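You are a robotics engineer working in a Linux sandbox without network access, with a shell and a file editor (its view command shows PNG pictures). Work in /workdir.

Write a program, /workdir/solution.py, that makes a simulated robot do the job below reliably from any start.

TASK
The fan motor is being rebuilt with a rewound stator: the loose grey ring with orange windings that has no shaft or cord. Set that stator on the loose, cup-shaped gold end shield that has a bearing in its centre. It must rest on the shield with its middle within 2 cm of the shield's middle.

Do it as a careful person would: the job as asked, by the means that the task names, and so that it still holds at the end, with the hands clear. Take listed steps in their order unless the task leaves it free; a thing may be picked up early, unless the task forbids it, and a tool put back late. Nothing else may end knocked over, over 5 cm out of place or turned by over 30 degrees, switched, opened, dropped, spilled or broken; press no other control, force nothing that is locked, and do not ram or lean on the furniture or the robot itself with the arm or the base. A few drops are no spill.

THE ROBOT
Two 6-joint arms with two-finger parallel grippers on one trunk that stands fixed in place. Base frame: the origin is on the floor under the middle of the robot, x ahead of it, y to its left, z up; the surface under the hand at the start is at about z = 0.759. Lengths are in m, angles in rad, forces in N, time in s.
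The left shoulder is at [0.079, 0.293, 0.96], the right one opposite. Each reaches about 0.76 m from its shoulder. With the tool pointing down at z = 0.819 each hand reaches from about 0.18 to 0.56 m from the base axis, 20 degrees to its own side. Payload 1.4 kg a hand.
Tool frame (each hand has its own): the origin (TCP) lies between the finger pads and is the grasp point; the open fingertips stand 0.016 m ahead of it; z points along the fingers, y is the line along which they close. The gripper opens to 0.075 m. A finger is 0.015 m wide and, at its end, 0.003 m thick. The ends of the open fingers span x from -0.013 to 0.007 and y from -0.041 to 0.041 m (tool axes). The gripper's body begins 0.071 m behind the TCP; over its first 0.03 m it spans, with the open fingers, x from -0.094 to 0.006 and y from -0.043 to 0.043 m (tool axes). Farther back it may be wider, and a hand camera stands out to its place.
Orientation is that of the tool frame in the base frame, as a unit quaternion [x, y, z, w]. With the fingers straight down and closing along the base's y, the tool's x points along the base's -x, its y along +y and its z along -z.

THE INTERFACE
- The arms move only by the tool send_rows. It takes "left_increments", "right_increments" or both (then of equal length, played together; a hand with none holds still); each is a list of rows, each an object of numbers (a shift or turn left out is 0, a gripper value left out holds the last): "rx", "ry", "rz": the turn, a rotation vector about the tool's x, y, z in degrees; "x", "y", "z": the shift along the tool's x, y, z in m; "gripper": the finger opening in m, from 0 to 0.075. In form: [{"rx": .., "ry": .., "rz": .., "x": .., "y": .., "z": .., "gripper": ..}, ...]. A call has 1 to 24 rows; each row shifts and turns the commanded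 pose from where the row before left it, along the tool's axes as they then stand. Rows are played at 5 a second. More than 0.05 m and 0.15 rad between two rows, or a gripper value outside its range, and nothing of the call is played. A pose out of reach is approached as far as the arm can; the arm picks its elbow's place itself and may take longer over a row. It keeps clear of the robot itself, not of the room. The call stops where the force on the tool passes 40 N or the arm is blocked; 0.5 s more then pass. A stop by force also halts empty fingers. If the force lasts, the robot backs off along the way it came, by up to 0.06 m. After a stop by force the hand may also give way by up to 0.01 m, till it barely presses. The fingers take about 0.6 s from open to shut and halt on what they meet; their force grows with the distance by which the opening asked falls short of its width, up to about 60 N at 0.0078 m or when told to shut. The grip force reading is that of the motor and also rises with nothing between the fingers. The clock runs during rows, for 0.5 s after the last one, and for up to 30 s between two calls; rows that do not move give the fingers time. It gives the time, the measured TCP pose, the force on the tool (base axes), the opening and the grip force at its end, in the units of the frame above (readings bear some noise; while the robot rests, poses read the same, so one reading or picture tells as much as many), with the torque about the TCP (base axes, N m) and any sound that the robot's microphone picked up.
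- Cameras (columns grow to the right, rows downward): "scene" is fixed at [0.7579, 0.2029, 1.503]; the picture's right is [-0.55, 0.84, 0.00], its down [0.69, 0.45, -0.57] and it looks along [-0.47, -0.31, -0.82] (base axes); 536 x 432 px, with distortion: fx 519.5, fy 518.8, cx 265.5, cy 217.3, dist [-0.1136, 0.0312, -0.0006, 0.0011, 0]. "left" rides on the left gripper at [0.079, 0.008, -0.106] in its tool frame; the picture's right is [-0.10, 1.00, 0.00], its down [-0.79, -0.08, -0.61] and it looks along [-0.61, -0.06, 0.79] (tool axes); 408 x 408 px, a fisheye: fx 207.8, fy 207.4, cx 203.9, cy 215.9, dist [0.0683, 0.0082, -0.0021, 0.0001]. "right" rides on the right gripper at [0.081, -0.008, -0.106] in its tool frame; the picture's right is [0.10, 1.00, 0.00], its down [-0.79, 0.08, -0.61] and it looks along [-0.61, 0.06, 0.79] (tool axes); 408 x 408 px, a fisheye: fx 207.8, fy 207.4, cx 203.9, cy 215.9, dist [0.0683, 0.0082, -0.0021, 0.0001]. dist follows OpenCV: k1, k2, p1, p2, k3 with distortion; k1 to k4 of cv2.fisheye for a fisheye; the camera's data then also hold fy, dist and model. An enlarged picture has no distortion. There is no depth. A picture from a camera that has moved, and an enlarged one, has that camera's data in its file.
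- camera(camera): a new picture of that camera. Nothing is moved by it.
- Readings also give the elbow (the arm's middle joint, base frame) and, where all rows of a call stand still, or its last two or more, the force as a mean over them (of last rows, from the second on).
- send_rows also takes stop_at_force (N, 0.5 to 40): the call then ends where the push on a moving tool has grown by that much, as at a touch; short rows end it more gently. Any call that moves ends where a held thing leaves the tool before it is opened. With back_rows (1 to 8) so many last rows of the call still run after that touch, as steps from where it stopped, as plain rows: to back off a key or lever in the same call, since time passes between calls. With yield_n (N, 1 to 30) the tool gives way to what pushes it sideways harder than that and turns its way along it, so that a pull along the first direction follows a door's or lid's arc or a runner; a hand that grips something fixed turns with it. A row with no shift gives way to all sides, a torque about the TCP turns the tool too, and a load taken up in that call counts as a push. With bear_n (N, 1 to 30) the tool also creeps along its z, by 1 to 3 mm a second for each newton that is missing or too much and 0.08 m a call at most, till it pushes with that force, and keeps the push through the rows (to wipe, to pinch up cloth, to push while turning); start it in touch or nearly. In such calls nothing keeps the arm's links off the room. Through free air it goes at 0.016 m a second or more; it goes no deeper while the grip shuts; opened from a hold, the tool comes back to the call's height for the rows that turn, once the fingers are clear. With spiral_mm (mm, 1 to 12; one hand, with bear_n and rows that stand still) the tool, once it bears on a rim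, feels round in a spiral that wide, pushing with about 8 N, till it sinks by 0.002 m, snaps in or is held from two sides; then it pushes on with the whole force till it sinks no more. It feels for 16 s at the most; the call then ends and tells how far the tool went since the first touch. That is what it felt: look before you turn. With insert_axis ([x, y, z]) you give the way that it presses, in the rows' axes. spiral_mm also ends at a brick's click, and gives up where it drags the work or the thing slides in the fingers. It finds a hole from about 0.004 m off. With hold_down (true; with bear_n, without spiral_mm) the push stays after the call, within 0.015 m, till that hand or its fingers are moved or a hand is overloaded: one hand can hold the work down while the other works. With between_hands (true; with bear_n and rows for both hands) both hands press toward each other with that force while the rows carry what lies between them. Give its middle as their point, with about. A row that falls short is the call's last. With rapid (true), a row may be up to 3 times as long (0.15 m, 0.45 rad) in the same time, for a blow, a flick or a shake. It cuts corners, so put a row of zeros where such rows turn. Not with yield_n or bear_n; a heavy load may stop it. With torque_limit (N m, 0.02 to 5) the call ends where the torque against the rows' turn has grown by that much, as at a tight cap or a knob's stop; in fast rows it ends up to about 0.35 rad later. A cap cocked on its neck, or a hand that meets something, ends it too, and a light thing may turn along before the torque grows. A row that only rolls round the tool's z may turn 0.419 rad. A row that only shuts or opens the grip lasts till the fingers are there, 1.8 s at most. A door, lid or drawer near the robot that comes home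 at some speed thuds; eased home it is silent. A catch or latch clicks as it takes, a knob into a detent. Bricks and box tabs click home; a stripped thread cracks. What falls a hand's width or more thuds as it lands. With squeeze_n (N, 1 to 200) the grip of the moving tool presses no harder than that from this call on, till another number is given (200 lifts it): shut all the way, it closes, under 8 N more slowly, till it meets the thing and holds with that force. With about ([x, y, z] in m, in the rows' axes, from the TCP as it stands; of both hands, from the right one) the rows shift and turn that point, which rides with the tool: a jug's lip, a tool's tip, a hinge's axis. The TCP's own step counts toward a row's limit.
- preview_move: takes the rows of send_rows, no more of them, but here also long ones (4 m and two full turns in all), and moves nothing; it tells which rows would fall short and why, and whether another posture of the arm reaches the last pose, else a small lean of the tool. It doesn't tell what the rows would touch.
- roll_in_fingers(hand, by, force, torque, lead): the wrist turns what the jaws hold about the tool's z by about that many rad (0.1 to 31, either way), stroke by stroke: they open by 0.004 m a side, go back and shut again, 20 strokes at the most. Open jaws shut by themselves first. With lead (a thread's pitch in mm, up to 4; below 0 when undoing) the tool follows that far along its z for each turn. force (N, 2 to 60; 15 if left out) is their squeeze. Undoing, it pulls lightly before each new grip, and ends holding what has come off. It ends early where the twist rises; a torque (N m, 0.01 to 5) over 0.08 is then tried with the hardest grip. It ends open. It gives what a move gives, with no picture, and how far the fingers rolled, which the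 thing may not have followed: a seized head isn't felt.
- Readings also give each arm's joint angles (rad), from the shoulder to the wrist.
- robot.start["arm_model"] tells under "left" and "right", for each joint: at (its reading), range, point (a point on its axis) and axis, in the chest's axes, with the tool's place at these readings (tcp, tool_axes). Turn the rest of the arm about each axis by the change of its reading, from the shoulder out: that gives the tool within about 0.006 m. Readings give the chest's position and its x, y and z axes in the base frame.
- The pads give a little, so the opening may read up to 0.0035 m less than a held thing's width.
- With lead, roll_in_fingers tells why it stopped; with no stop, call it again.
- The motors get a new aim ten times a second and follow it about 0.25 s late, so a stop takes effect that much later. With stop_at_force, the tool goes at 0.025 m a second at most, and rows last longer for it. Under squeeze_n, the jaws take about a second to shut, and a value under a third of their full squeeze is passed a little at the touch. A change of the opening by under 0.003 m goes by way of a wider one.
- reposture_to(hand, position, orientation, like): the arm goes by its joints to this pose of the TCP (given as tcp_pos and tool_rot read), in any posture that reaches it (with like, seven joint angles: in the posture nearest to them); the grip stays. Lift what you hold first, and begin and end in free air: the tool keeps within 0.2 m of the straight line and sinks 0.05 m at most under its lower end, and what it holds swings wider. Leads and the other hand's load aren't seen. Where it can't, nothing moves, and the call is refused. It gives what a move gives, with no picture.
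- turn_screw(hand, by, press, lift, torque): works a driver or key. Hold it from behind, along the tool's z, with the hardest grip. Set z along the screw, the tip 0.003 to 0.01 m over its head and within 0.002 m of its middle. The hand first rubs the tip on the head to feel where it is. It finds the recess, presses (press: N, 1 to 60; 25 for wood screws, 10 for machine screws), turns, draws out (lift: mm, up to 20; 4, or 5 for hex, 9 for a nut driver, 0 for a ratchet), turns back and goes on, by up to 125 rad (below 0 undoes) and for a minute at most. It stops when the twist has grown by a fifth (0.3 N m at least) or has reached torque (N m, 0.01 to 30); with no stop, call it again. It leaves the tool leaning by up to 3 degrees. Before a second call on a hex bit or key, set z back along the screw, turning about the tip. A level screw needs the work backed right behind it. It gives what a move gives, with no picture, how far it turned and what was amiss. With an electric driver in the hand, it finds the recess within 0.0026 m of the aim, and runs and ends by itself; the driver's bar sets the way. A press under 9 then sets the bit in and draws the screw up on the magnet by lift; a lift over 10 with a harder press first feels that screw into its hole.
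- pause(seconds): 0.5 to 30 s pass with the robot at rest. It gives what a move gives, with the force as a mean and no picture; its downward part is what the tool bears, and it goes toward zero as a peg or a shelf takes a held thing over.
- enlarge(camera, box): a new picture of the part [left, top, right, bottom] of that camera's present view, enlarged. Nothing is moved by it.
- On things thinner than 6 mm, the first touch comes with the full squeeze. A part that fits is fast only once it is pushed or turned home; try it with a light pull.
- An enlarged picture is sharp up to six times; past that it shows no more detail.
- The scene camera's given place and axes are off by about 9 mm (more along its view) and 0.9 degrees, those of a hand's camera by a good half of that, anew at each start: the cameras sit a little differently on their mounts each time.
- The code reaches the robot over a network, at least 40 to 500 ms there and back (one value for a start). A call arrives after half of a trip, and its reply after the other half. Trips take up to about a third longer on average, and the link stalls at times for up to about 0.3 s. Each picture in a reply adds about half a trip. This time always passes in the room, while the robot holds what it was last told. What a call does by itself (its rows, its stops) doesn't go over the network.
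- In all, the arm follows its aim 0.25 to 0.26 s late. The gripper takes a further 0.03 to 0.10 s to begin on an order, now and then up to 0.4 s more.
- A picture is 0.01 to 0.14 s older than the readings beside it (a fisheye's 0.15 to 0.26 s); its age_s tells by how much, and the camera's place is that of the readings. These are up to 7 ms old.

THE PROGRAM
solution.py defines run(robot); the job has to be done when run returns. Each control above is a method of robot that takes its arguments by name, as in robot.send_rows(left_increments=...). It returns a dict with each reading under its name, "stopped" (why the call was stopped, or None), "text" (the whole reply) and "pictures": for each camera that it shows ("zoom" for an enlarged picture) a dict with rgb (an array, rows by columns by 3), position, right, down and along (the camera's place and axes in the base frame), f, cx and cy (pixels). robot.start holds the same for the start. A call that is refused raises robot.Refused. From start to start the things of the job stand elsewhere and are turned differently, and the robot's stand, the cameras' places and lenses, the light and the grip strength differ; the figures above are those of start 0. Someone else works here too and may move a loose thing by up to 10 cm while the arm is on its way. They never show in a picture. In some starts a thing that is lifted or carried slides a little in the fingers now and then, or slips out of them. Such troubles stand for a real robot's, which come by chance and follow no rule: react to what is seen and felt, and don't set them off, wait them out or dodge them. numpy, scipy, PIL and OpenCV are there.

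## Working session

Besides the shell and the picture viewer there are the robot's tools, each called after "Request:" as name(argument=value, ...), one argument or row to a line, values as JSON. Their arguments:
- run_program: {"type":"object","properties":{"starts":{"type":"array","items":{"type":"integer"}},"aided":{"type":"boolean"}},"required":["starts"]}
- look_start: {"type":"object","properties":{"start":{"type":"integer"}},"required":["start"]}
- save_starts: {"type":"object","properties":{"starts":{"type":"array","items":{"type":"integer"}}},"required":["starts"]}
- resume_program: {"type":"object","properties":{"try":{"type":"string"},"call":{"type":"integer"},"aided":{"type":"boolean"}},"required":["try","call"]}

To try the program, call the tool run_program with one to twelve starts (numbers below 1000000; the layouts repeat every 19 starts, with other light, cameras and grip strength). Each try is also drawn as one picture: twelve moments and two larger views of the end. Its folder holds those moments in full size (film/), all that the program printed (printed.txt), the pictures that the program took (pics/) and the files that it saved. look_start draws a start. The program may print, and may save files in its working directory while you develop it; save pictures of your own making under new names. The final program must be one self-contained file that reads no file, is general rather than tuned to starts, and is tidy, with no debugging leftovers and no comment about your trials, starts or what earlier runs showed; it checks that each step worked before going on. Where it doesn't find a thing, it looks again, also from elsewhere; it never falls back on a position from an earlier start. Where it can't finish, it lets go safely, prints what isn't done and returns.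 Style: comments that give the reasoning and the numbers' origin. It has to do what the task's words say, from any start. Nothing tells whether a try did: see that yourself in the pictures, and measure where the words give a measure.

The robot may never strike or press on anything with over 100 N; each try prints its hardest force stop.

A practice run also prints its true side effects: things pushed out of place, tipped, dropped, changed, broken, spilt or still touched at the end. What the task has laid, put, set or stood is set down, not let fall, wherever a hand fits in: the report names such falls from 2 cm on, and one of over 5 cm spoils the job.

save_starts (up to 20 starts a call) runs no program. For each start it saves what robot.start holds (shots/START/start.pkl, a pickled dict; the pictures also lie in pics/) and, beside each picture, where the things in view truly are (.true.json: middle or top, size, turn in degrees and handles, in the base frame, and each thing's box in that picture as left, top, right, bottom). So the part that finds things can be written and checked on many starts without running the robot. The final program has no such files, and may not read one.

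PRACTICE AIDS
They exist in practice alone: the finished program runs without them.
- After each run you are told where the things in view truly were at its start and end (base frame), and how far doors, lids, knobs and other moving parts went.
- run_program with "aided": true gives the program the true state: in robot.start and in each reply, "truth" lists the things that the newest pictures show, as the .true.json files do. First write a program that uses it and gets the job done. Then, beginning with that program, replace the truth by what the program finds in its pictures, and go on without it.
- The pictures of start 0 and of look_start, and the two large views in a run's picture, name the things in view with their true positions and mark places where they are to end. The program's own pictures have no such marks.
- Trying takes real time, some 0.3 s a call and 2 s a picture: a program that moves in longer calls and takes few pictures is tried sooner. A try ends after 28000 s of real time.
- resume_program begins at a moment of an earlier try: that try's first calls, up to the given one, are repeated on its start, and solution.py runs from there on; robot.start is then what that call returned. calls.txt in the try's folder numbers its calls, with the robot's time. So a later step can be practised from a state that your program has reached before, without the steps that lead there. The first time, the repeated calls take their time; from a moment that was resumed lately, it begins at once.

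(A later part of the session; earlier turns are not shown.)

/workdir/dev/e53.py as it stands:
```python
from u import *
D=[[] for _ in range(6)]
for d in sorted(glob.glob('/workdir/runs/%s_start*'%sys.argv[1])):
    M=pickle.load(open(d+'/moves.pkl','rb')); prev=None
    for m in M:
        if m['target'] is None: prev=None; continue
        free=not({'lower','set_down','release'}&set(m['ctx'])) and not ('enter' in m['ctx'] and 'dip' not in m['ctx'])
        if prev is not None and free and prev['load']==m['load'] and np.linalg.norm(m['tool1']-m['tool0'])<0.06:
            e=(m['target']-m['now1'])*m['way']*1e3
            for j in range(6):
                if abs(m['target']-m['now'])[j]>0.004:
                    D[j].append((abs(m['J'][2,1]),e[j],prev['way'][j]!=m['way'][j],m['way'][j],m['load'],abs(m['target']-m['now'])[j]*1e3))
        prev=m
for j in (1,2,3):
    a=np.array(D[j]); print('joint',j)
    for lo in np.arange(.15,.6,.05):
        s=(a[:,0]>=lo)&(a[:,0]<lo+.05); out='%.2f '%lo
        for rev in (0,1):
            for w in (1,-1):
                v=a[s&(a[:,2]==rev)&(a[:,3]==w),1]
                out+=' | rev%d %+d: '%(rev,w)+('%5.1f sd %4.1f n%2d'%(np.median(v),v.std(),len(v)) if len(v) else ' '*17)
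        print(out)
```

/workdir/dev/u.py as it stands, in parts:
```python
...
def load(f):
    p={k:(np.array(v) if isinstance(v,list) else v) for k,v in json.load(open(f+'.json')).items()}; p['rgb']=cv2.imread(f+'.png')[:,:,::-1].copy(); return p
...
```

```bash
cd /workdir && grep -v "^   #.*track stator" runs/025_start155/log.txt | cut -c1-150 | head -90
```

```text
   #0 locate stator 0.74 at [ 530.4 -209.5  787.1] moved [1.4 0.5 5.1] tilt 1 cpu 0.6 t 0 T [ 533. -201.  782.] 0 [369. 151.]
choose FAKE stator [65.5 19.8  0. ]
   #1 locate shield 0.28 at [635.6 466.6 798.7] moved [-43.4 -31.4  15.7] tilt 2 cpu 2.4 t 6 T [ 533. -201.  782.] 0 [369. 151.]
   #2 locate shield 0.69 at [363.8 141.3 790.2] moved [-3.2 -2.7  7.2] tilt 2 cpu 0.5 t 10 T [ 533. -201.  782.] 0 [369. 151.]
choose FAKE end shield [23.  45.2  0. ]
choose_posture right lean 48 yaw 12
calibrate [ 75.2  -7.7 -93.7] score 0.89
   #3 locate stator 0.68 at [ 533.1 -195.8  780.5] moved [-59.1  -7.5  -1.5] tilt 1 cpu 0.8 t 21 T [ 533. -201.  782.] 0 [369. 151.]
choose_posture right lean 48 yaw 12
calibrate [ 75.3  -7.6 -93.6] score 0.86
   #4 locate stator 0.70 at [ 534.4 -199.4  780. ] moved [ 0.7 -2.6 -0.3] tilt 0 cpu 0.7 t 29 T [ 533. -201.  782.] 0 [369. 151.]
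see_held off [ 0.5 -0.1 -0.8] turned 0.2 opening 62.8
see_held off [ 0.5 -0.1 -0.8] turned 0.2 opening 62.7
heading_for 28
see_held off [ 1.4 -0.  -0.8] turned 0.2 opening 62.3
heading_for 43
see_held off [ 1.7 -0.1 -0.6] turned 0.2 opening 61.5
heading_for 56
Setback: the stator has slid in the fingers.
heading_for 47
heading_for 37
heading_for 24
heading_for 12
set_down [ 534.5 -200.9  786.3]
   #12 locate stator 0.69 at [420.   78.  786.5] moved [ 5.  -3.   4.5] tilt 1 cpu 0.5 t 100 T [422.  87. 782.] 0 [368. 152.]
   #13 locate shield 0.60 at [369.1 140.9 790.1] moved [ 8.1 -9.1  7.1] tilt 0 cpu 0.6 t 100 T [422.  87. 782.] 0 [368. 152.]
choose_posture right lean 44 yaw 47
calibrate [ 74.9  -7.6 -93.5] score 0.74
   #14 locate stator 0.61 at [423.2  91.3 782.5] moved [7.4 9.7 0.5] tilt 1 cpu 0.7 t 111 T [422.  87. 782.] 0 [368. 152.]
see_held off [-0.4 -0.   0.9] turned 0.5 opening 61.3
see_held off [-0.4  0.1  0.9] turned 0.5 opening 61.3
heading_for 56
see_held off [-0.4 -0.7  2.5] turned 0.7 opening 61.3
   #20 locate shield 0.65 at [367.7 157.8 787. ] moved [ 5.8 10.5  4. ] tilt 1 cpu 0.6 t 134 T [386. 177. 817.] 0 [368. 152.]
see_held off [-0.5 -0.   1.3] turned 0.4 opening 61.3
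   #22 follow shield 0.70 at [368.2 155.2 788.4] moved [ 1.  -2.1  1.2] tilt 0 cpu 0.1 t 138 T [364. 152. 821.] 7 [368. 152.]
step_to [-5.  0. 15.] -> [-4.7  2.9 15. ] true [-5.   3.3 15. ] F [1.5, 1.7, -5.3] elbow 1.42
see_held off [-0.5 -0.   1.3] turned 0.5 opening 61.3
   #24 follow shield 0.68 at [370.2 154.  787.4] moved [ 2.  -1.2 -1.1] tilt 0 cpu 0.1 t 142 T [365. 151. 824.] 8 [368. 152.]
step_to [-4.7  0.  15. ] -> [-5.9  2.1 17.8] true [-5.7  1.9 18. ] F [-2.8, -3.4, -2.3] elbow 1.40
see_held off [-0.5 -0.1  1.2] turned 0.5 opening 61.3
   #26 follow shield 0.70 at [370.  154.1 787.1] moved [-0.2  0.1 -0.2] tilt 0 cpu 0.1 t 146 T [368. 150. 823.] 7 [368. 152.]
step_to [-5.9  0.  17.8] -> [-4.8 -0.4 16.9] true [-4.5 -1.1 17. ] F [-0.1, 0.4, -2.4] elbow 1.41
see_held off [-0.4 -0.1  1.1] turned 0.7 opening 61.3
   #28 follow shield 0.67 at [370.  154.3 787. ] moved [-0.1  0.2 -0.1] tilt 0 cpu 0.1 t 150 T [368. 148. 807.] 8 [368. 152.]
step_to [-5.  0.  0.] -> [-6.1 -2.1  0.6] true [-6.5 -2.2  1. ] F [-2.5, -3.0, -1.7] elbow 1.42
see_held off [-0.5 -0.2  1.1] turned 0.7 opening 61.3
   #30 follow shield 0.68 at [367.6 156.1 787.8] moved [-2.4  1.8  0.8] tilt 0 cpu 0.1 t 154 T [367. 150. 806.] 8 [368. 152.]
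step_to [-6.1  0.   0.6] -> [-4.8 -0.2 -0.1] true [-5.4 -0.3  0. ] F [2.6, 3.5, -5.0] elbow 1.43
see_held off [-0.5 -0.   1.4] turned 0.5 opening 61.3
   #32 follow shield 0.67 at [367.7 155.9 787.2] moved [ 0.1 -0.2 -0.7] tilt 0 cpu 0.2 t 158 T [375. 162. 809.] 7 [369. 153.]
step_to [ 5.   0.1 -5.5] -> [9.  0.5 2.7] true [8.  0.1 3. ] F [-3.9, -5.0, -2.5] elbow 1.35
enter False
heading_for 56
Setback: the stator has slid in the fingers.
heading_for 46
set_down [440.6  89.1 760.5]
   #34 locate stator 0.70 at [433.9  76.3 786.6] moved [ 3.9 -1.7  4.6] tilt 1 cpu 0.6 t 190 T [436.  85. 782.] 0 [369. 153.]
   #35 locate shield 0.65 at [369.7 140.8 790.2] moved [26.7 -6.2  7.2] tilt 0 cpu 0.6 t 190 T [436.  85. 782.] 0 [369. 153.]
choose_posture right lean 44 yaw 46
calibrate [ 75.2  -7.7 -93.7] score 0.77
   #36 locate stator 0.64 at [436.4  86.9 782.5] moved [6.7 7.  0.5] tilt 1 cpu 1.2 t 200 T [436.  85. 782.] 0 [369. 153.]
see_held off [ 0.7 -0.1  0.8] turned 0.1 opening 61.4
see_held off [ 0.7 -0.1  0.7] turned 0.1 opening 61.4
heading_for 56
see_held off [ 3.8 -0.7  4.4] turned 0.7 opening 61.0
   #42 locate shield 0.65 at [368.8 157.  786.7] moved [6.5 9.7 3.7] tilt 1 cpu 0.7 t 223 T [383. 176. 811.] 1 [369. 153.]
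see_held off [ 3.6 -0.1  3.9] turned 0.3 opening 61.0
   #44 follow shield 0.67 at [368.4 155.2 788.1] moved [ 0.2 -1.4  1.2] tilt 0 cpu 0.1 t 227 T [367. 152. 819.] 8 [369. 153.]
step_to [-5.  0. 15.] -> [-3.4  1.2 12.1] true [-5.1  1.1 13. ] F [0.5, -0.1, -5.8] elbow 1.41
see_held off [ 3.7 -0.2  3.7] turned 0.3 opening 61.0
   #46 follow shield 0.65 at [370.  153.4 787.4] moved [ 1.6 -1.7 -0.7] tilt 0 cpu 0.1 t 232 T [365. 150. 809.] 8 [369. 153.]
step_to [-5.  0.  0.] -> [-6.5  1.7  2.3] true [-7.9  1.6  3. ] F [-2.6, -3.3, -2.1] elbow 1.44
see_held off [ 3.7 -0.2  3.7] turned 0.3 opening 61.0
   #48 follow shield 0.66 at [369.9 153.9 787.1] moved [-0.   0.5 -0.3] tilt 0 cpu 0.1 t 235 T [368. 149. 807.] 7 [369. 153.]
step_to [-6.5  0.  -1.7] -> [-6.2 -1.3  0.8] true [-6.7 -1.4  1. ] F [0.1, 0.6, -1.5] elbow 1.45
see_held off [ 3.7 -0.2  3.7] turned 0.4 opening 61.0
   #50 follow shield 0.66 at [368.  155.3 787.3] moved [-2.   1.4  0.2] tilt 0 cpu 0.1 t 238 T [369. 150. 806.] 8 [369. 153.]
step_to [-6.2  0.   0.8] -> [-5.1 -1.4 -0.2] true [-5.7 -1.7  0. ] F [-3.5, -4.8, -3.3] elbow 1.43
see_held off [ 3.7 -0.2  3.7] turned 0.3 opening 61.0
   #52 follow shield 0.67 at [367.9 155.3 787.6] moved [-0.1 -0.1  0.2] tilt 0 cpu 0.1 t 241 T [368. 150. 806.] 8 [369. 153.]
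step_to [-5.1  0.  -0.2] -> [-4.8 -0.2 -0.4] true [-6.2 -0.9  0. ] F [-2.0, -1.6, -2.9] elbow 1.43
see_held off [ 3.8 -0.3  3.5] turned 0.4 opening 61.0
   #54 follow shield 0.67 at [368.8 156.3 787.7] moved [1.  1.  0.1] tilt 0 cpu 0.1 t 244 T [371. 156. 801.] 8 [370. 154.]
step_to [ 5.   0.1 -5.5] -> [-0.2 -0.3 -4.8] true [-1.   0.3 -5. ] F [-2.0, -4.8, -2.5] elbow 1.38
see_held off [ 3.7 -0.1  3.7] turned 0.3 opening 61.0
   #56 follow shield 0.63 at [371.9 157.8 787.6] moved [ 3.   1.5 -0. ] tilt 0 cpu 0.1 t 249 T [370. 156. 800.] 0 [370. 156.]
step_to [ 0.8 -0.3 -5.8] -> [ 0.9  0.1 -6.4] true [ 0.  0. -6.] F [2.4, 5.1, -5.3] elbow 1.64
see_held off [ 3.8 -0.3  3.4] turned 0.3 opening 61.0
   #58 follow shield 0.68 at [370.8 157.6 786.6] moved [-1.  -0.1 -1.1] tilt 1 cpu 0.1 t 253 T [370. 155. 794.] 1 [370. 156.]
```

```bash
cd /workdir && cut -c1-420 runs/025_start159/log.txt | head -56; cd dev; python3 e53.py 025 | head -10
```

```text
   #0 locate stator 0.68 at [ 212.5 -355.7  792.1] moved [ 1.5 -7.7 10.1] tilt 1 cpu 0.5 t 0 T [ 215. -377.  782.] 0 [ 259. -176.]
choose FAKE stator [ 17.5 -63.1   0. ]
   #1 locate shield 0.67 at [ 255.1 -159.2  799.8] moved [  2.1 -15.2  16.8] tilt 1 cpu 0.4 t 0 T [ 215. -377.  782.] 0 [ 259. -176.]
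choose FAKE end shield [10.6 92.1  0. ]
choose_posture right lean 10 yaw -48
calibrate [  71.5   -5.1 -105. ] score 0.91
   #2 locate stator 0.67 at [ 217.2 -364.4  781. ] moved [-12.4  45.9  -1. ] tilt 4 cpu 0.6 t 21 T [ 215. -377.  782.] 0 [ 259. -176.]
choose_posture right lean 10 yaw -53
calibrate [  71.5   -5.1 -104.9] score 0.91
   #3 locate stator 0.62 at [ 217.8 -373.6  778.9] moved [-5.  -3.1  0.2] tilt 1 cpu 0.6 t 30 T [ 215. -377.  782.] 0 [ 259. -176.]
   #4 track stator 0.68 at [ 218.1 -372.2  779.7] moved [-0.6 -0.1  0.9] tilt 0 cpu 0.1 t 36 T [ 215. -377.  782.] 0 [ 259. -176.]
TEXT clock: 39.6
left_tcp_pos: [0.1348, 0.197, 1.0294]
left_tool_rot: [0.436, 0.86, -0.121, 0.234]
left_wrist_force: [-0.3, -0.3, 0.8]
left_ft_torque: [0.06, 0.02, 0.02]
left_opening: 0.075
left_gripper_force: 0.1
left_joint angles: [0.937, -0.843, 0.0, 2.145, 1.307, 1.567, 0.0]
left_elbow: [-0.0432, 0.4409, 1.1359]
right_tcp_pos: [0.2191, -0.3717, 0.8125]
right_tool_rot: [0.449, 0.892, -0.032, 0.051]

Setback: the right arm did not get through (out of reach).
   #5 locate stator 0.67 at [ 212.5 -355.8  792.2] moved [ 1.5 -7.8 10.2] tilt 1 cpu 0.5 t 46 T [ 215. -377.  782.] 0 [ 259. -176.]
   #6 locate shield 0.68 at [ 278.6 -176.7  781. ] moved [ 1.6 12.3 -2. ] tilt 0 cpu 0.6 t 52 T [ 215. -377.  782.] 0 [ 259. -176.]
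choose_posture right lean -10 yaw -17
calibrate [  71.5   -5.1 -104.9] score 0.91
   #7 locate stator 0.62 at [ 212.  -371.4  784.4] moved [ -0.  -24.3   2.4] tilt 1 cpu 0.7 t 60 T [ 215. -377.  782.] 0 [ 259. -176.]
choose_posture right lean -10 yaw -25
calibrate [  71.5   -5.1 -104.9] score 0.91
   #8 locate stator 0.67 at [ 215.8 -371.9  784.5] moved [ 2.6 -0.1  0.1] tilt 0 cpu 0.6 t 71 T [ 215. -377.  782.] 0 [ 259. -176.]
   #9 track stator 0.72 at [ 215.9 -370.8  784.4] moved [ 0.4  0.5 -0.1] tilt 0 cpu 0.2 t 76 T [ 215. -377.  782.] 0 [ 259. -176.]
   #10 track stator 0.67 at [ 215.3 -370.9  784.6] moved [-0.8 -0.   0.2] tilt 0 cpu 0.1 t 80 T [ 215. -377.  782.] 0 [ 259. -176.]
   #11 track stator 0.67 at [ 215.4 -370.7  784.6] moved [0.1 0.7 0.1] tilt 0 cpu 0.3 t 83 T [ 215. -377.  782.] 0 [ 259. -176.]
see_held off [-0.3  0.2  0.5] turned 0.0 opening 62.0
   #12 track stator 0.57 at [ 214.5 -369.7  823.2] moved [0.  0.  0.1] tilt 1 cpu 11.4 t 88 T [ 214. -376.  820.] 0 [ 259. -176.]
see_held off [-0.3  0.1  0.5] turned 0.5 opening 62.0
heading_for 8
   #13 track stator 0.63 at [ 307.3 -264.7  820.3] moved [-0.1 -0.1 -2.6] tilt 0 cpu 0.1 t 104 T [ 309. -264.  818.] 0 [ 259. -176.]
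see_held off [-0.6  0.1  3. ] turned 0.0 opening 61.0
heading_for 29
   #14 track stator 0.60 at [ 313.3 -159.   822.7] moved [-0.  0.  0.] tilt 0 cpu 0.1 t 109 T [ 315. -154.  820.] 0 [ 259. -176.]
see_held off [-0.6  0.1  3. ] turned 0.1 opening 61.0
   #15 locate shield 0.75 at [ 255.3 -176.3  787. ] moved [-22.2   1.6   4. ] tilt 1 cpu 0.7 t 109 T [ 315. -154.  820.] 0 [ 259. -176.]
   #16 track stator 0.60 at [ 252.3 -177.9  824.7] moved [ 0.   0.  -0.1] tilt 8 cpu 0.2 t 114 T [ 254. -172.  820.] 8 [ 259. -176.]
see_held off [-0.6  0.2  3.1] turned 0.1 opening 61.0
   #17 follow shield 0.85 at [ 256.9 -183.4  787.8] moved [ 2.  -6.4  0.3] tilt 1 cpu 0.1 t 114 T [ 254. -172.  820.] 8 [ 259. -176.]
step_to [-5.  0. 15.] -> [-4.6  7.1 14. ] true [-5.6  5.9 14. ] F [3.2, 2.4, -4.4] elbow 1.85
   #18 track stator 0.61 at [ 255.4 -184.1  824.1] moved [0. 0. 0.] tilt 8 cpu 0.1 t 118 T [ 256. -177.  819.] 7 [ 259. -176.]
see_held off [-0.6  0.2  3.1] turned 0.1 opening 61.0
   #19 follow shield 0.86 at [ 258.3 -184.   786.9] moved [ 1.4 -0.6 -1. ] tilt 1 cpu 0.1 t 118 T [ 256. -177.  819.] 7 [ 259. -176.]
step_to [-4.6  0.  14. ] -> [-5.8  1.4 14.4] true [-5.9  0.6 13. ] F [3.8, 2.6, -4.0] elbow 1.85
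   #20 track stator 0.57 at [ 257.5 -184.5  809.9] moved [ 0.6  0.1 -3.4] tilt 5 cpu 12.6 t 122 T [ 259. -178.  805.] 5 [ 259. -176.]
see_held off [-1.6 -0.   6.2] turned 2.3 opening 61.0
   #21 follow shield 0.89 at [ 258.  -184.   786.9] moved [-0.4  0.1  0.1] tilt 1 cpu 0.1 t 122 T [ 259. -178.  805.] 5 [ 259. -176.]
joint 1
0.15  | rev0 +1:   2.9 sd  8.1 n 5 | rev0 -1:   1.1 sd  3.4 n 3 | rev1 +1:                   | rev1 -1:                  
0.20  | rev0 +1:   2.2 sd  2.7 n 3 | rev0 -1:   0.3 sd  0.2 n 2 | rev1 +1:   7.9 sd  3.8 n 2 | rev1 -1:  -0.8 sd  4.8 n 2
0.25  | rev0 +1:  -3.9 sd  0.0 n 1 | rev0 -1:  -1.8 sd  5.1 n 2 | rev1 +1:  -0.3 sd  0.0 n 1 | rev1 -1:   2.3 sd  0.0 n 1
0.30  | rev0 +1:                   | rev0 -1:                   | rev1 +1:   3.7 sd  0.0 n 1 | rev1 -1:   5.7 sd  0.0 n 1
0.35  | rev0 +1:  -1.1 sd  0.7 n 2 | rev0 -1:                   | rev1 +1:                   | rev1 -1:                  
0.40  | rev0 +1:  -1.1 sd  0.0 n 1 | rev0 -1:                   | rev1 +1:   4.3 sd  1.0 n 3 | rev1 -1:   4.2 sd  0.3 n 2
0.45  | rev0 +1:  -4.0 sd  5.4 n 3 | rev0 -1:  -0.5 sd  0.0 n 1 | rev1 +1:  -1.9 sd 11.6 n 3 | rev1 -1:  -5.4 sd  1.8 n 4
0.50  | rev0 +1:   0.7 sd  3.0 n 4 | rev0 -1:   4.9 sd  0.0 n 1 | rev1 +1:   1.0 sd  4.4 n 7 | rev1 -1:   0.5 sd 10.9 n 8
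0.55  | rev0 +1:  -1.7 sd  3.3 n 2 | rev0 -1:                   | rev1 +1:   2.6 sd  2.5 n 3 | rev1 -1:   3.8 sd  4.4 n 3
```

```bash
cd /workdir && sed -n 11,34p runs/025_start155/log.txt | cut -c1-170; cat runs/025_start155/printed.txt | tail -5; python3 - <<'E'
import pickle, numpy as np
np.set_printoptions(precision=1,suppress=True,linewidth=200)
M=pickle.load(open('runs/025_start155/moves.pkl','rb'))
for i,m in enumerate(M[:34]):
    print(i,[c for c in m['ctx'] if c in('carry','lift','put_aside','set_down','release','line_up','hover','reach_shield','relax')], m['tool0']*1e3, m['tool1']*1e3, m['F1'])
E
awk '$2>55 && $2<100' runs/025_start155/calls.txt | tr '\n' ';'
```

```text
   #4 locate stator 0.70 at [ 534.4 -199.4  780. ] moved [ 0.7 -2.6 -0.3] tilt 0 cpu 0.7 t 29 T [ 533. -201.  782.] 0 [369. 151.]
   #5 track stator 0.75 at [ 535.1 -200.1  779.5] moved [ 0.  -1.1 -0.5] tilt 0 cpu 0.1 t 36 T [ 533. -201.  782.] 0 [369. 151.]
   #6 track stator 0.73 at [ 534.5 -200.8  779.5] moved [-0.7 -0.6 -0. ] tilt 0 cpu 0.1 t 42 T [ 533. -201.  782.] 0 [369. 151.]
   #7 track stator 0.71 at [ 534.5 -201.1  779.3] moved [ 0.2 -0.7  0.1] tilt 0 cpu 0.1 t 45 T [ 533. -201.  782.] 0 [369. 151.]
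see_held off [ 0.5 -0.1 -0.8] turned 0.2 opening 62.8
   #8 track stator 0.68 at [ 537.  -201.7  818.3] moved [ 0.1 -0.  -0. ] tilt 0 cpu 0.2 t 50 T [ 534. -202.  819.] 0 [369. 151.]
see_held off [ 0.5 -0.1 -0.8] turned 0.2 opening 62.7
heading_for 28
   #9 track stator 0.65 at [490.2 -72.  820.6] moved [-0.7 -0.1 -0.7] tilt 1 cpu 0.1 t 57 T [487. -73. 821.] 0 [369. 151.]
see_held off [ 1.4 -0.  -0.8] turned 0.2 opening 62.3
heading_for 43
   #10 track stator 0.67 at [437.8  55.  814.2] moved [ 0.1 -0.2 -0.3] tilt 1 cpu 0.1 t 62 T [437.  51. 813.] 2 [369. 151.]
see_held off [ 1.7 -0.1 -0.6] turned 0.2 opening 61.5
heading_for 56
   #11 track stator 0.67 at [414.2 220.5 805.6] moved [  0.3   0.6 -13.5] tilt 4 cpu 0.8 t 67 T [414. 214. 801.] 4 [369. 151.]
Setback: the stator has slid in the fingers.
heading_for 47
heading_for 37
heading_for 24
heading_for 12
set_down [ 534.5 -200.9  786.3]
   #12 locate stator 0.69 at [420.   78.  786.5] moved [ 5.  -3.   4.5] tilt 1 cpu 0.5 t 100 T [422.  87. 782.] 0 [368. 152.]
   #13 locate shield 0.60 at [369.1 140.9 790.1] moved [ 8.1 -9.1  7.1] tilt 0 cpu 0.6 t 100 T [422.  87. 782.] 0 [368. 152.]
choose_posture right lean 44 yaw 47
enter False
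Setback: the stator has slid in the fingers.
choose_posture right lean 44 yaw 46
enter True
Done: the stator rests in the end shield, 2 mm off its middle.
0 ['hover'] [ 253.3 -474.1  960.4] [ 582.1 -187.5  902.1] [-7.3, -2.1, -0.2]
1 ['hover'] [ 582.2 -187.3  902.3] [ 526.8 -199.4  906.4] [3.9, 1.1, -0.2]
2 ['line_up'] [ 526.7 -199.3  906.3] [ 528.9 -202.9  832.7] [-2.1, -0.1, 1.8]
3 ['line_up'] [ 528.9 -202.9  832.7] [ 525.3 -200.1  833.8] [5.0, 0.9, -3.0]
4 ['line_up'] [ 525.3 -200.1  833.8] [ 527.6 -201.3  833.5] [-5.5, 0.0, 3.0]
5 ['line_up'] [ 527.6 -201.4  833.5] [ 526.8 -202.   800.6] [-1.5, 0.1, 1.3]
6 ['line_up'] [ 526.8 -202.   800.6] [ 527.9 -200.2  806.9] [7.4, 1.7, -3.6]
7 ['line_up'] [ 527.9 -200.2  806.9] [ 527.8 -202.8  802.9] [-1.3, 0.9, 2.9]
8 ['lift'] [ 527.7 -202.5  802.6] [ 530.  -203.1  841.5] [3.7, 1.4, -6.6]
9 ['carry', 'reach_shield'] [ 530.  -203.1  841.5] [480.8 -76.5 847.5] [-0.7, -0.8, -4.5]
10 ['carry', 'reach_shield'] [480.8 -76.5 847.5] [482.4 -73.1 832.4] [-7.0, -4.7, -2.7]
11 ['carry', 'reach_shield'] [482.4 -73.1 832.4] [484.5 -75.2 844.6] [2.8, 2.8, -5.3]
12 ['carry', 'reach_shield'] [484.5 -75.2 844.5] [433.2  51.1 838.6] [-3.3, -2.4, -1.9]
13 ['carry', 'reach_shield'] [433.2  51.1 838.6] [410.2 214.5 842.9] [-7.6, -11.9, -3.3]
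14 ['lift', 'carry', 'put_aside'] [410.5 214.5 843.3] [409.9 214.1 854.9] [8.3, 12.2, -6.3]
15 ['carry', 'put_aside'] [409.9 214.1 854.9] [418.2  86.2 854.4] [4.3, 4.4, -5.3]
16 ['set_down', 'put_aside'] [418.2  86.2 854.4] [419.2  86.3 848.3] [-2.3, -2.2, -1.2]
17 ['set_down', 'put_aside'] [419.2  86.3 848.3] [418.9  86.3 843.4] [0.3, 0.5, -0.4]
18 ['lift', 'carry', 'put_aside'] [423.7  93.5 847.4] [435.1 104.8 883. ] [1.3, 0.2, -2.2]
19 ['lift', 'carry', 'put_aside'] [435.1 104.8 883. ] [422.3  93.5 851.3] [-0.8, -1.1, 2.0]
20 ['carry', 'put_aside'] [422.3  93.5 851.3] [457.7  -2.9 856.4] [3.9, 2.1, -4.1]
21 ['carry', 'put_aside'] [457.7  -2.9 856.4] [ 492.9 -105.7  854.3] [6.4, 3.3, -2.2]
22 ['carry', 'put_aside'] [ 492.9 -105.7  854.3] [ 525.8 -202.   854. ] [-2.3, -0.2, 0.6]
23 ['set_down', 'put_aside'] [ 525.8 -202.   854. ] [ 525.1 -201.9  846.5] [-0.4, 0.6, 1.8]
24 ['relax', 'release'] [ 525.1 -201.9  846.5] [ 523.6 -202.4  845.5] [-0.3, 0.2, -1.6]
25 ['release'] [ 523.8 -202.8  845.6] [ 522.7 -203.4  874.6] [0.1, -0.6, -2.8]
26 ['release'] [ 522.7 -203.4  874.6] [ 522.7 -202.8  935.5] [-1.3, -0.2, -2.1]
27 ['hover'] [ 522.7 -202.8  935.5] [409.4  74.5 903.1] [-4.1, -4.4, -1.0]
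28 ['line_up'] [409.5  74.7 903.3] [420.6  85.2 837.2] [-0.5, 1.6, 1.3]
29 ['line_up'] [420.6  85.2 837.2] [420.6  82.5 836.4] [5.8, 6.2, -1.8]
30 ['line_up'] [420.4  82.5 836.1] [418.1  83.6 808. ] [-3.3, -3.3, 3.0]
31 ['lift'] [417.7  83.8 807.7] [419.9  85.2 847.7] [2.9, 2.6, -8.6]
32 ['carry', 'reach_shield'] [420.   85.4 848.2] [380.8 174.7 845.6] [-1.0, -2.6, -4.0]
33 [] [380.7 174.9 845.5] [361.3 151.4 851.9] [3.3, 4.4, -5.8]
46 55.5 s send_rows;47 56.7 s pause;48 56.9 s enlarge;49 57.5 s preview_move;50 60.7 s send_rows;51 62.0 s pause;52 62.2 s enlarge;53 62.8 s preview_move;54 65.8 s send_rows;55 67.1 s pause;56 67.3 s enlarge;57 70.5 s send_rows;58 70.8 s preview_move;59 73.3 s send_rows;60 75.3 s send_rows;61 76.5 s send_rows;62 78.0 s send_rows;63 80.5 s send_rows;64 83.2 s send_rows;65 83.5 s preview_move;66 85.8 s send_rows;67 86.1 s preview_move;68 88.5 s send_rows;69 88.8 s preview_move;70 91.2 s send_rows;71 92.4 s send_rows;72 93.5 s send_rows;73 95.1 s send_rows;74 97.6 s send_rows;75 99.5 s send_rows;76 99.8 s camera;
```

View /workdir/runs/025_start155/film.png

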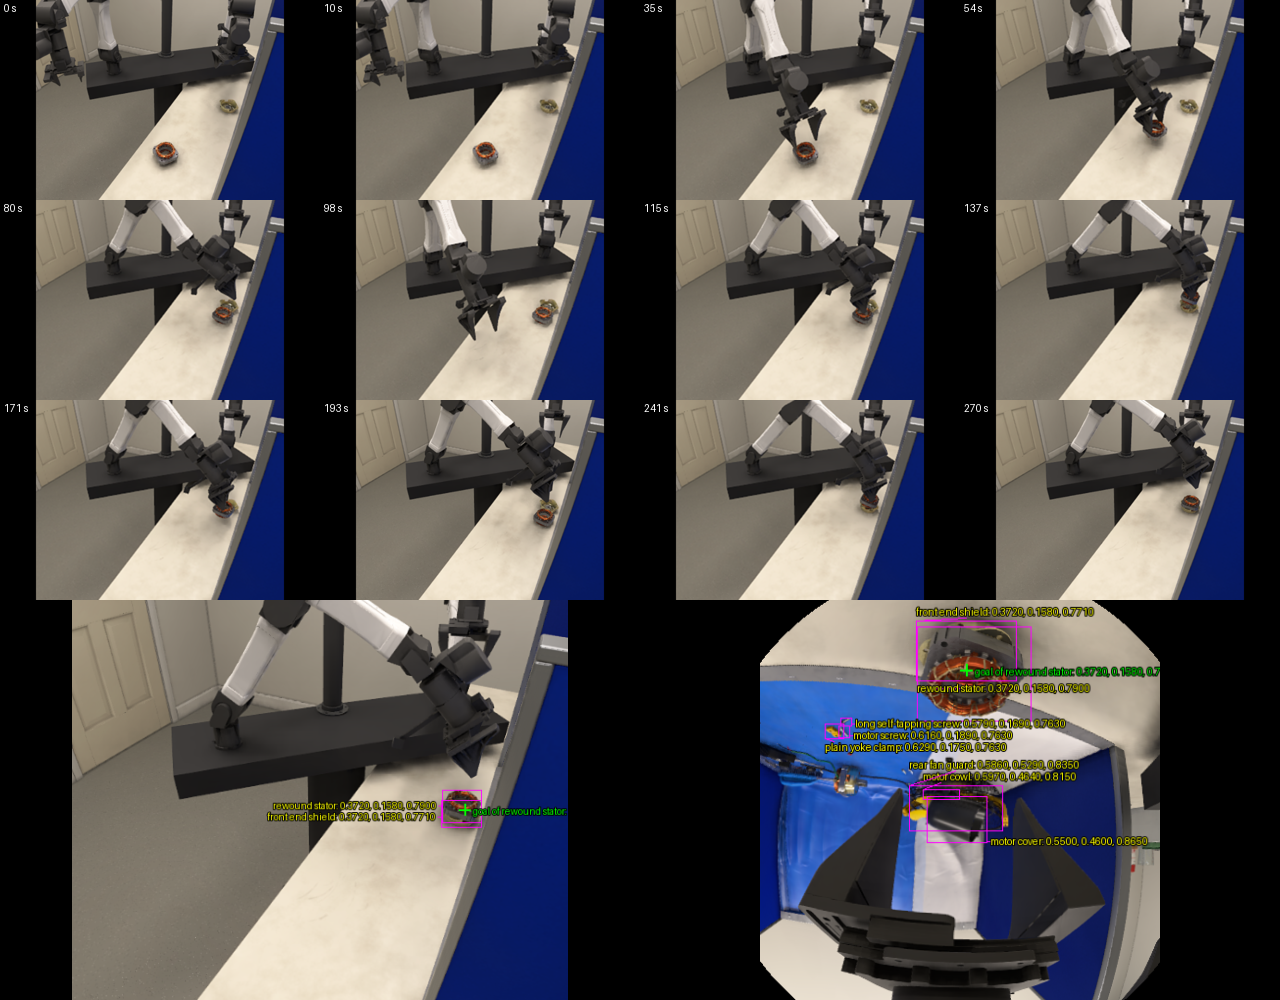

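```bash
cd /workdir && awk '$2>30 && $2<47' runs/025_start159/calls.txt | tr '\n' ';'; cat > solution.py <<'E'
def run(robot):
    t = robot.start['text']
    print(robot.start['stopped']); print('\n'.join(l for l in t.splitlines() if not l.startswith(('left', 'chest'))))
E
```

```text
50 30.1 s enlarge;51 33.8 s send_rows;52 34.8 s send_rows;53 36.1 s pause;54 36.4 s enlarge;55 38.6 s send_rows;56 39.6 s send_rows;57 40.6 s send_rows;58 41.8 s send_rows;59 44.4 s send_rows;60 46.4 s send_rows;61 46.7 s camera;
```

Request:
resume_program(
  try="025_start155",
  call=63,
)

```text
start 155: the program ran to its end; ended at 81 s after 0 calls; force stops 0; side effects: none; picture: runs/026_start155/film.png
truly, at the start (base frame, m): rewound stator middle [0.533, -0.201, 0.782], turned 99.0 degrees; front end shield middle [0.369, 0.151, 0.771], turned 75.0 degrees; worn bearing middle [0.519, 0.367, 0.763], turned -45.0 degrees; plain yoke clamp middle [0.629, 0.175, 0.763], turned 67.0 degrees; left front guard clip middle [0.464, 0.453, 0.838], turned to 90.0 degrees (shut 0.0, open 90.0); motor cover middle [0.55, 0.46, 0.865], turned 42.0 degrees
truly, at the end (base frame, m): rewound stator middle [0.422, 0.087, 0.782], turned 122.0 degrees; front end shield middle [0.368, 0.152, 0.771], turned 75.0 degrees; long self-tapping screw middle [0.579, 0.169, 0.763], turned -109.0 degrees; motor screw middle [0.616, 0.189, 0.763], turned 138.0 degrees; plain yoke clamp middle [0.629, 0.175, 0.763], turned 67.0 degrees; worn bearing middle [0.519, 0.367, 0.763], turned -45.0 degrees; left front guard clip middle [0.464, 0.453, 0.838], turned to 90.0 degrees (shut 0.0, open 90.0); motor cover middle [0.55, 0.46, 0.865], turned 42.0 degrees; green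 motor lead middle [0.792, 0.221, 0.768]; motor cowl middle [0.597, 0.464, 0.815], turned -50.0 degrees; cross-head screwdriver middle [0.832, 0.165, 0.771], turned 88.0 degrees; rear end shield middle [0.769, 0.328, 0.797], turned -46.0 degrees; wound stator middle [0.79, 0.305, 0.797], turned -46.0 degrees; rotor shaft middle [0.793, 0.303, 0.797], turned to 0.0 degrees (shut 0.0, open 360.0); steel-bushed yoke clamp middle [0.838, 0.056, 0.763], turned 5.0 degrees
truly, parts that move: left front guard clip turns from 0 (shut) to 90 (open) degrees: 90 at the start, 90 to 90 on the way, 90 at the end; right front guard clip turns from 0 (shut) to 90 (open) degrees: 90 at the start, 90 to 90 on the way, 90 at the end; rotor shaft turns from 0 (shut) to 360 (open) degrees: 0 at the start, 0 to 0 on the way, 0 at the end
None
clock: 80.5
right_tcp_pos: [0.4348, 0.1045, 0.883]
right_tool_rot: [-0.35, 0.795, 0.191, 0.457]
right_wrist_force: [0.9, 0.4, -2.1]
right_ft_torque: [-0.07, 0.03, 0.0]
right_opening: 0.0002
right_gripper_force: 45.7
right_joint angles: [0.829, 0.552, 0.0, 1.855, -0.302, 1.588, -0.009]
right_elbow: [0.1686, -0.1835, 1.1854]
right joints allow a turn about the tool's z of: [2.094, -2.094]
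```

Request:
resume_program(
  try="025_start159",
  call=56,
)

```text
start 159: the program ran to its end; ended at 40 s after 0 calls; force stops 0; side effects: none; picture: runs/027_start159/film.png
truly, at the start (base frame, m): rewound stator middle [0.215, -0.377, 0.782], turned 171.0 degrees; front end shield middle [0.259, -0.176, 0.771], turned -155.0 degrees; plain yoke clamp middle [0.568, -0.271, 0.763], turned 22.0 degrees; cross-head screwdriver middle [0.705, -0.422, 0.771], turned 43.0 degrees
truly, at the end (base frame, m): rewound stator middle [0.215, -0.377, 0.782], turned 171.0 degrees; front end shield middle [0.259, -0.176, 0.771], turned -155.0 degrees; long self-tapping screw middle [0.529, -0.241, 0.763], turned -154.0 degrees; plain yoke clamp middle [0.568, -0.271, 0.763], turned 22.0 degrees; motor screw middle [0.569, -0.253, 0.763], turned 93.0 degrees
None
clock: 39.6
right_tcp_pos: [0.219, -0.3717, 0.8124]
right_tool_rot: [0.449, 0.892, -0.032, 0.051]
right_wrist_force: [0.3, -0.5, 2.2]
right_ft_torque: [0.06, 0.01, 0.05]
right_opening: 0.0749
right_gripper_force: 0.0
right_joint angles: [-0.475, -0.079, 0.0, 2.611, 0.504, 1.634, 0.456]
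right_elbow: [0.0568, -0.3007, 1.2201]
right hand out of reach, approached as far as the arm can: row 1 (row 1: the arm would meet the robot's body; short by 0.006 m and 0.0 rad)
right joints allow a turn about the tool's z of: [0.0, -1.745]
```

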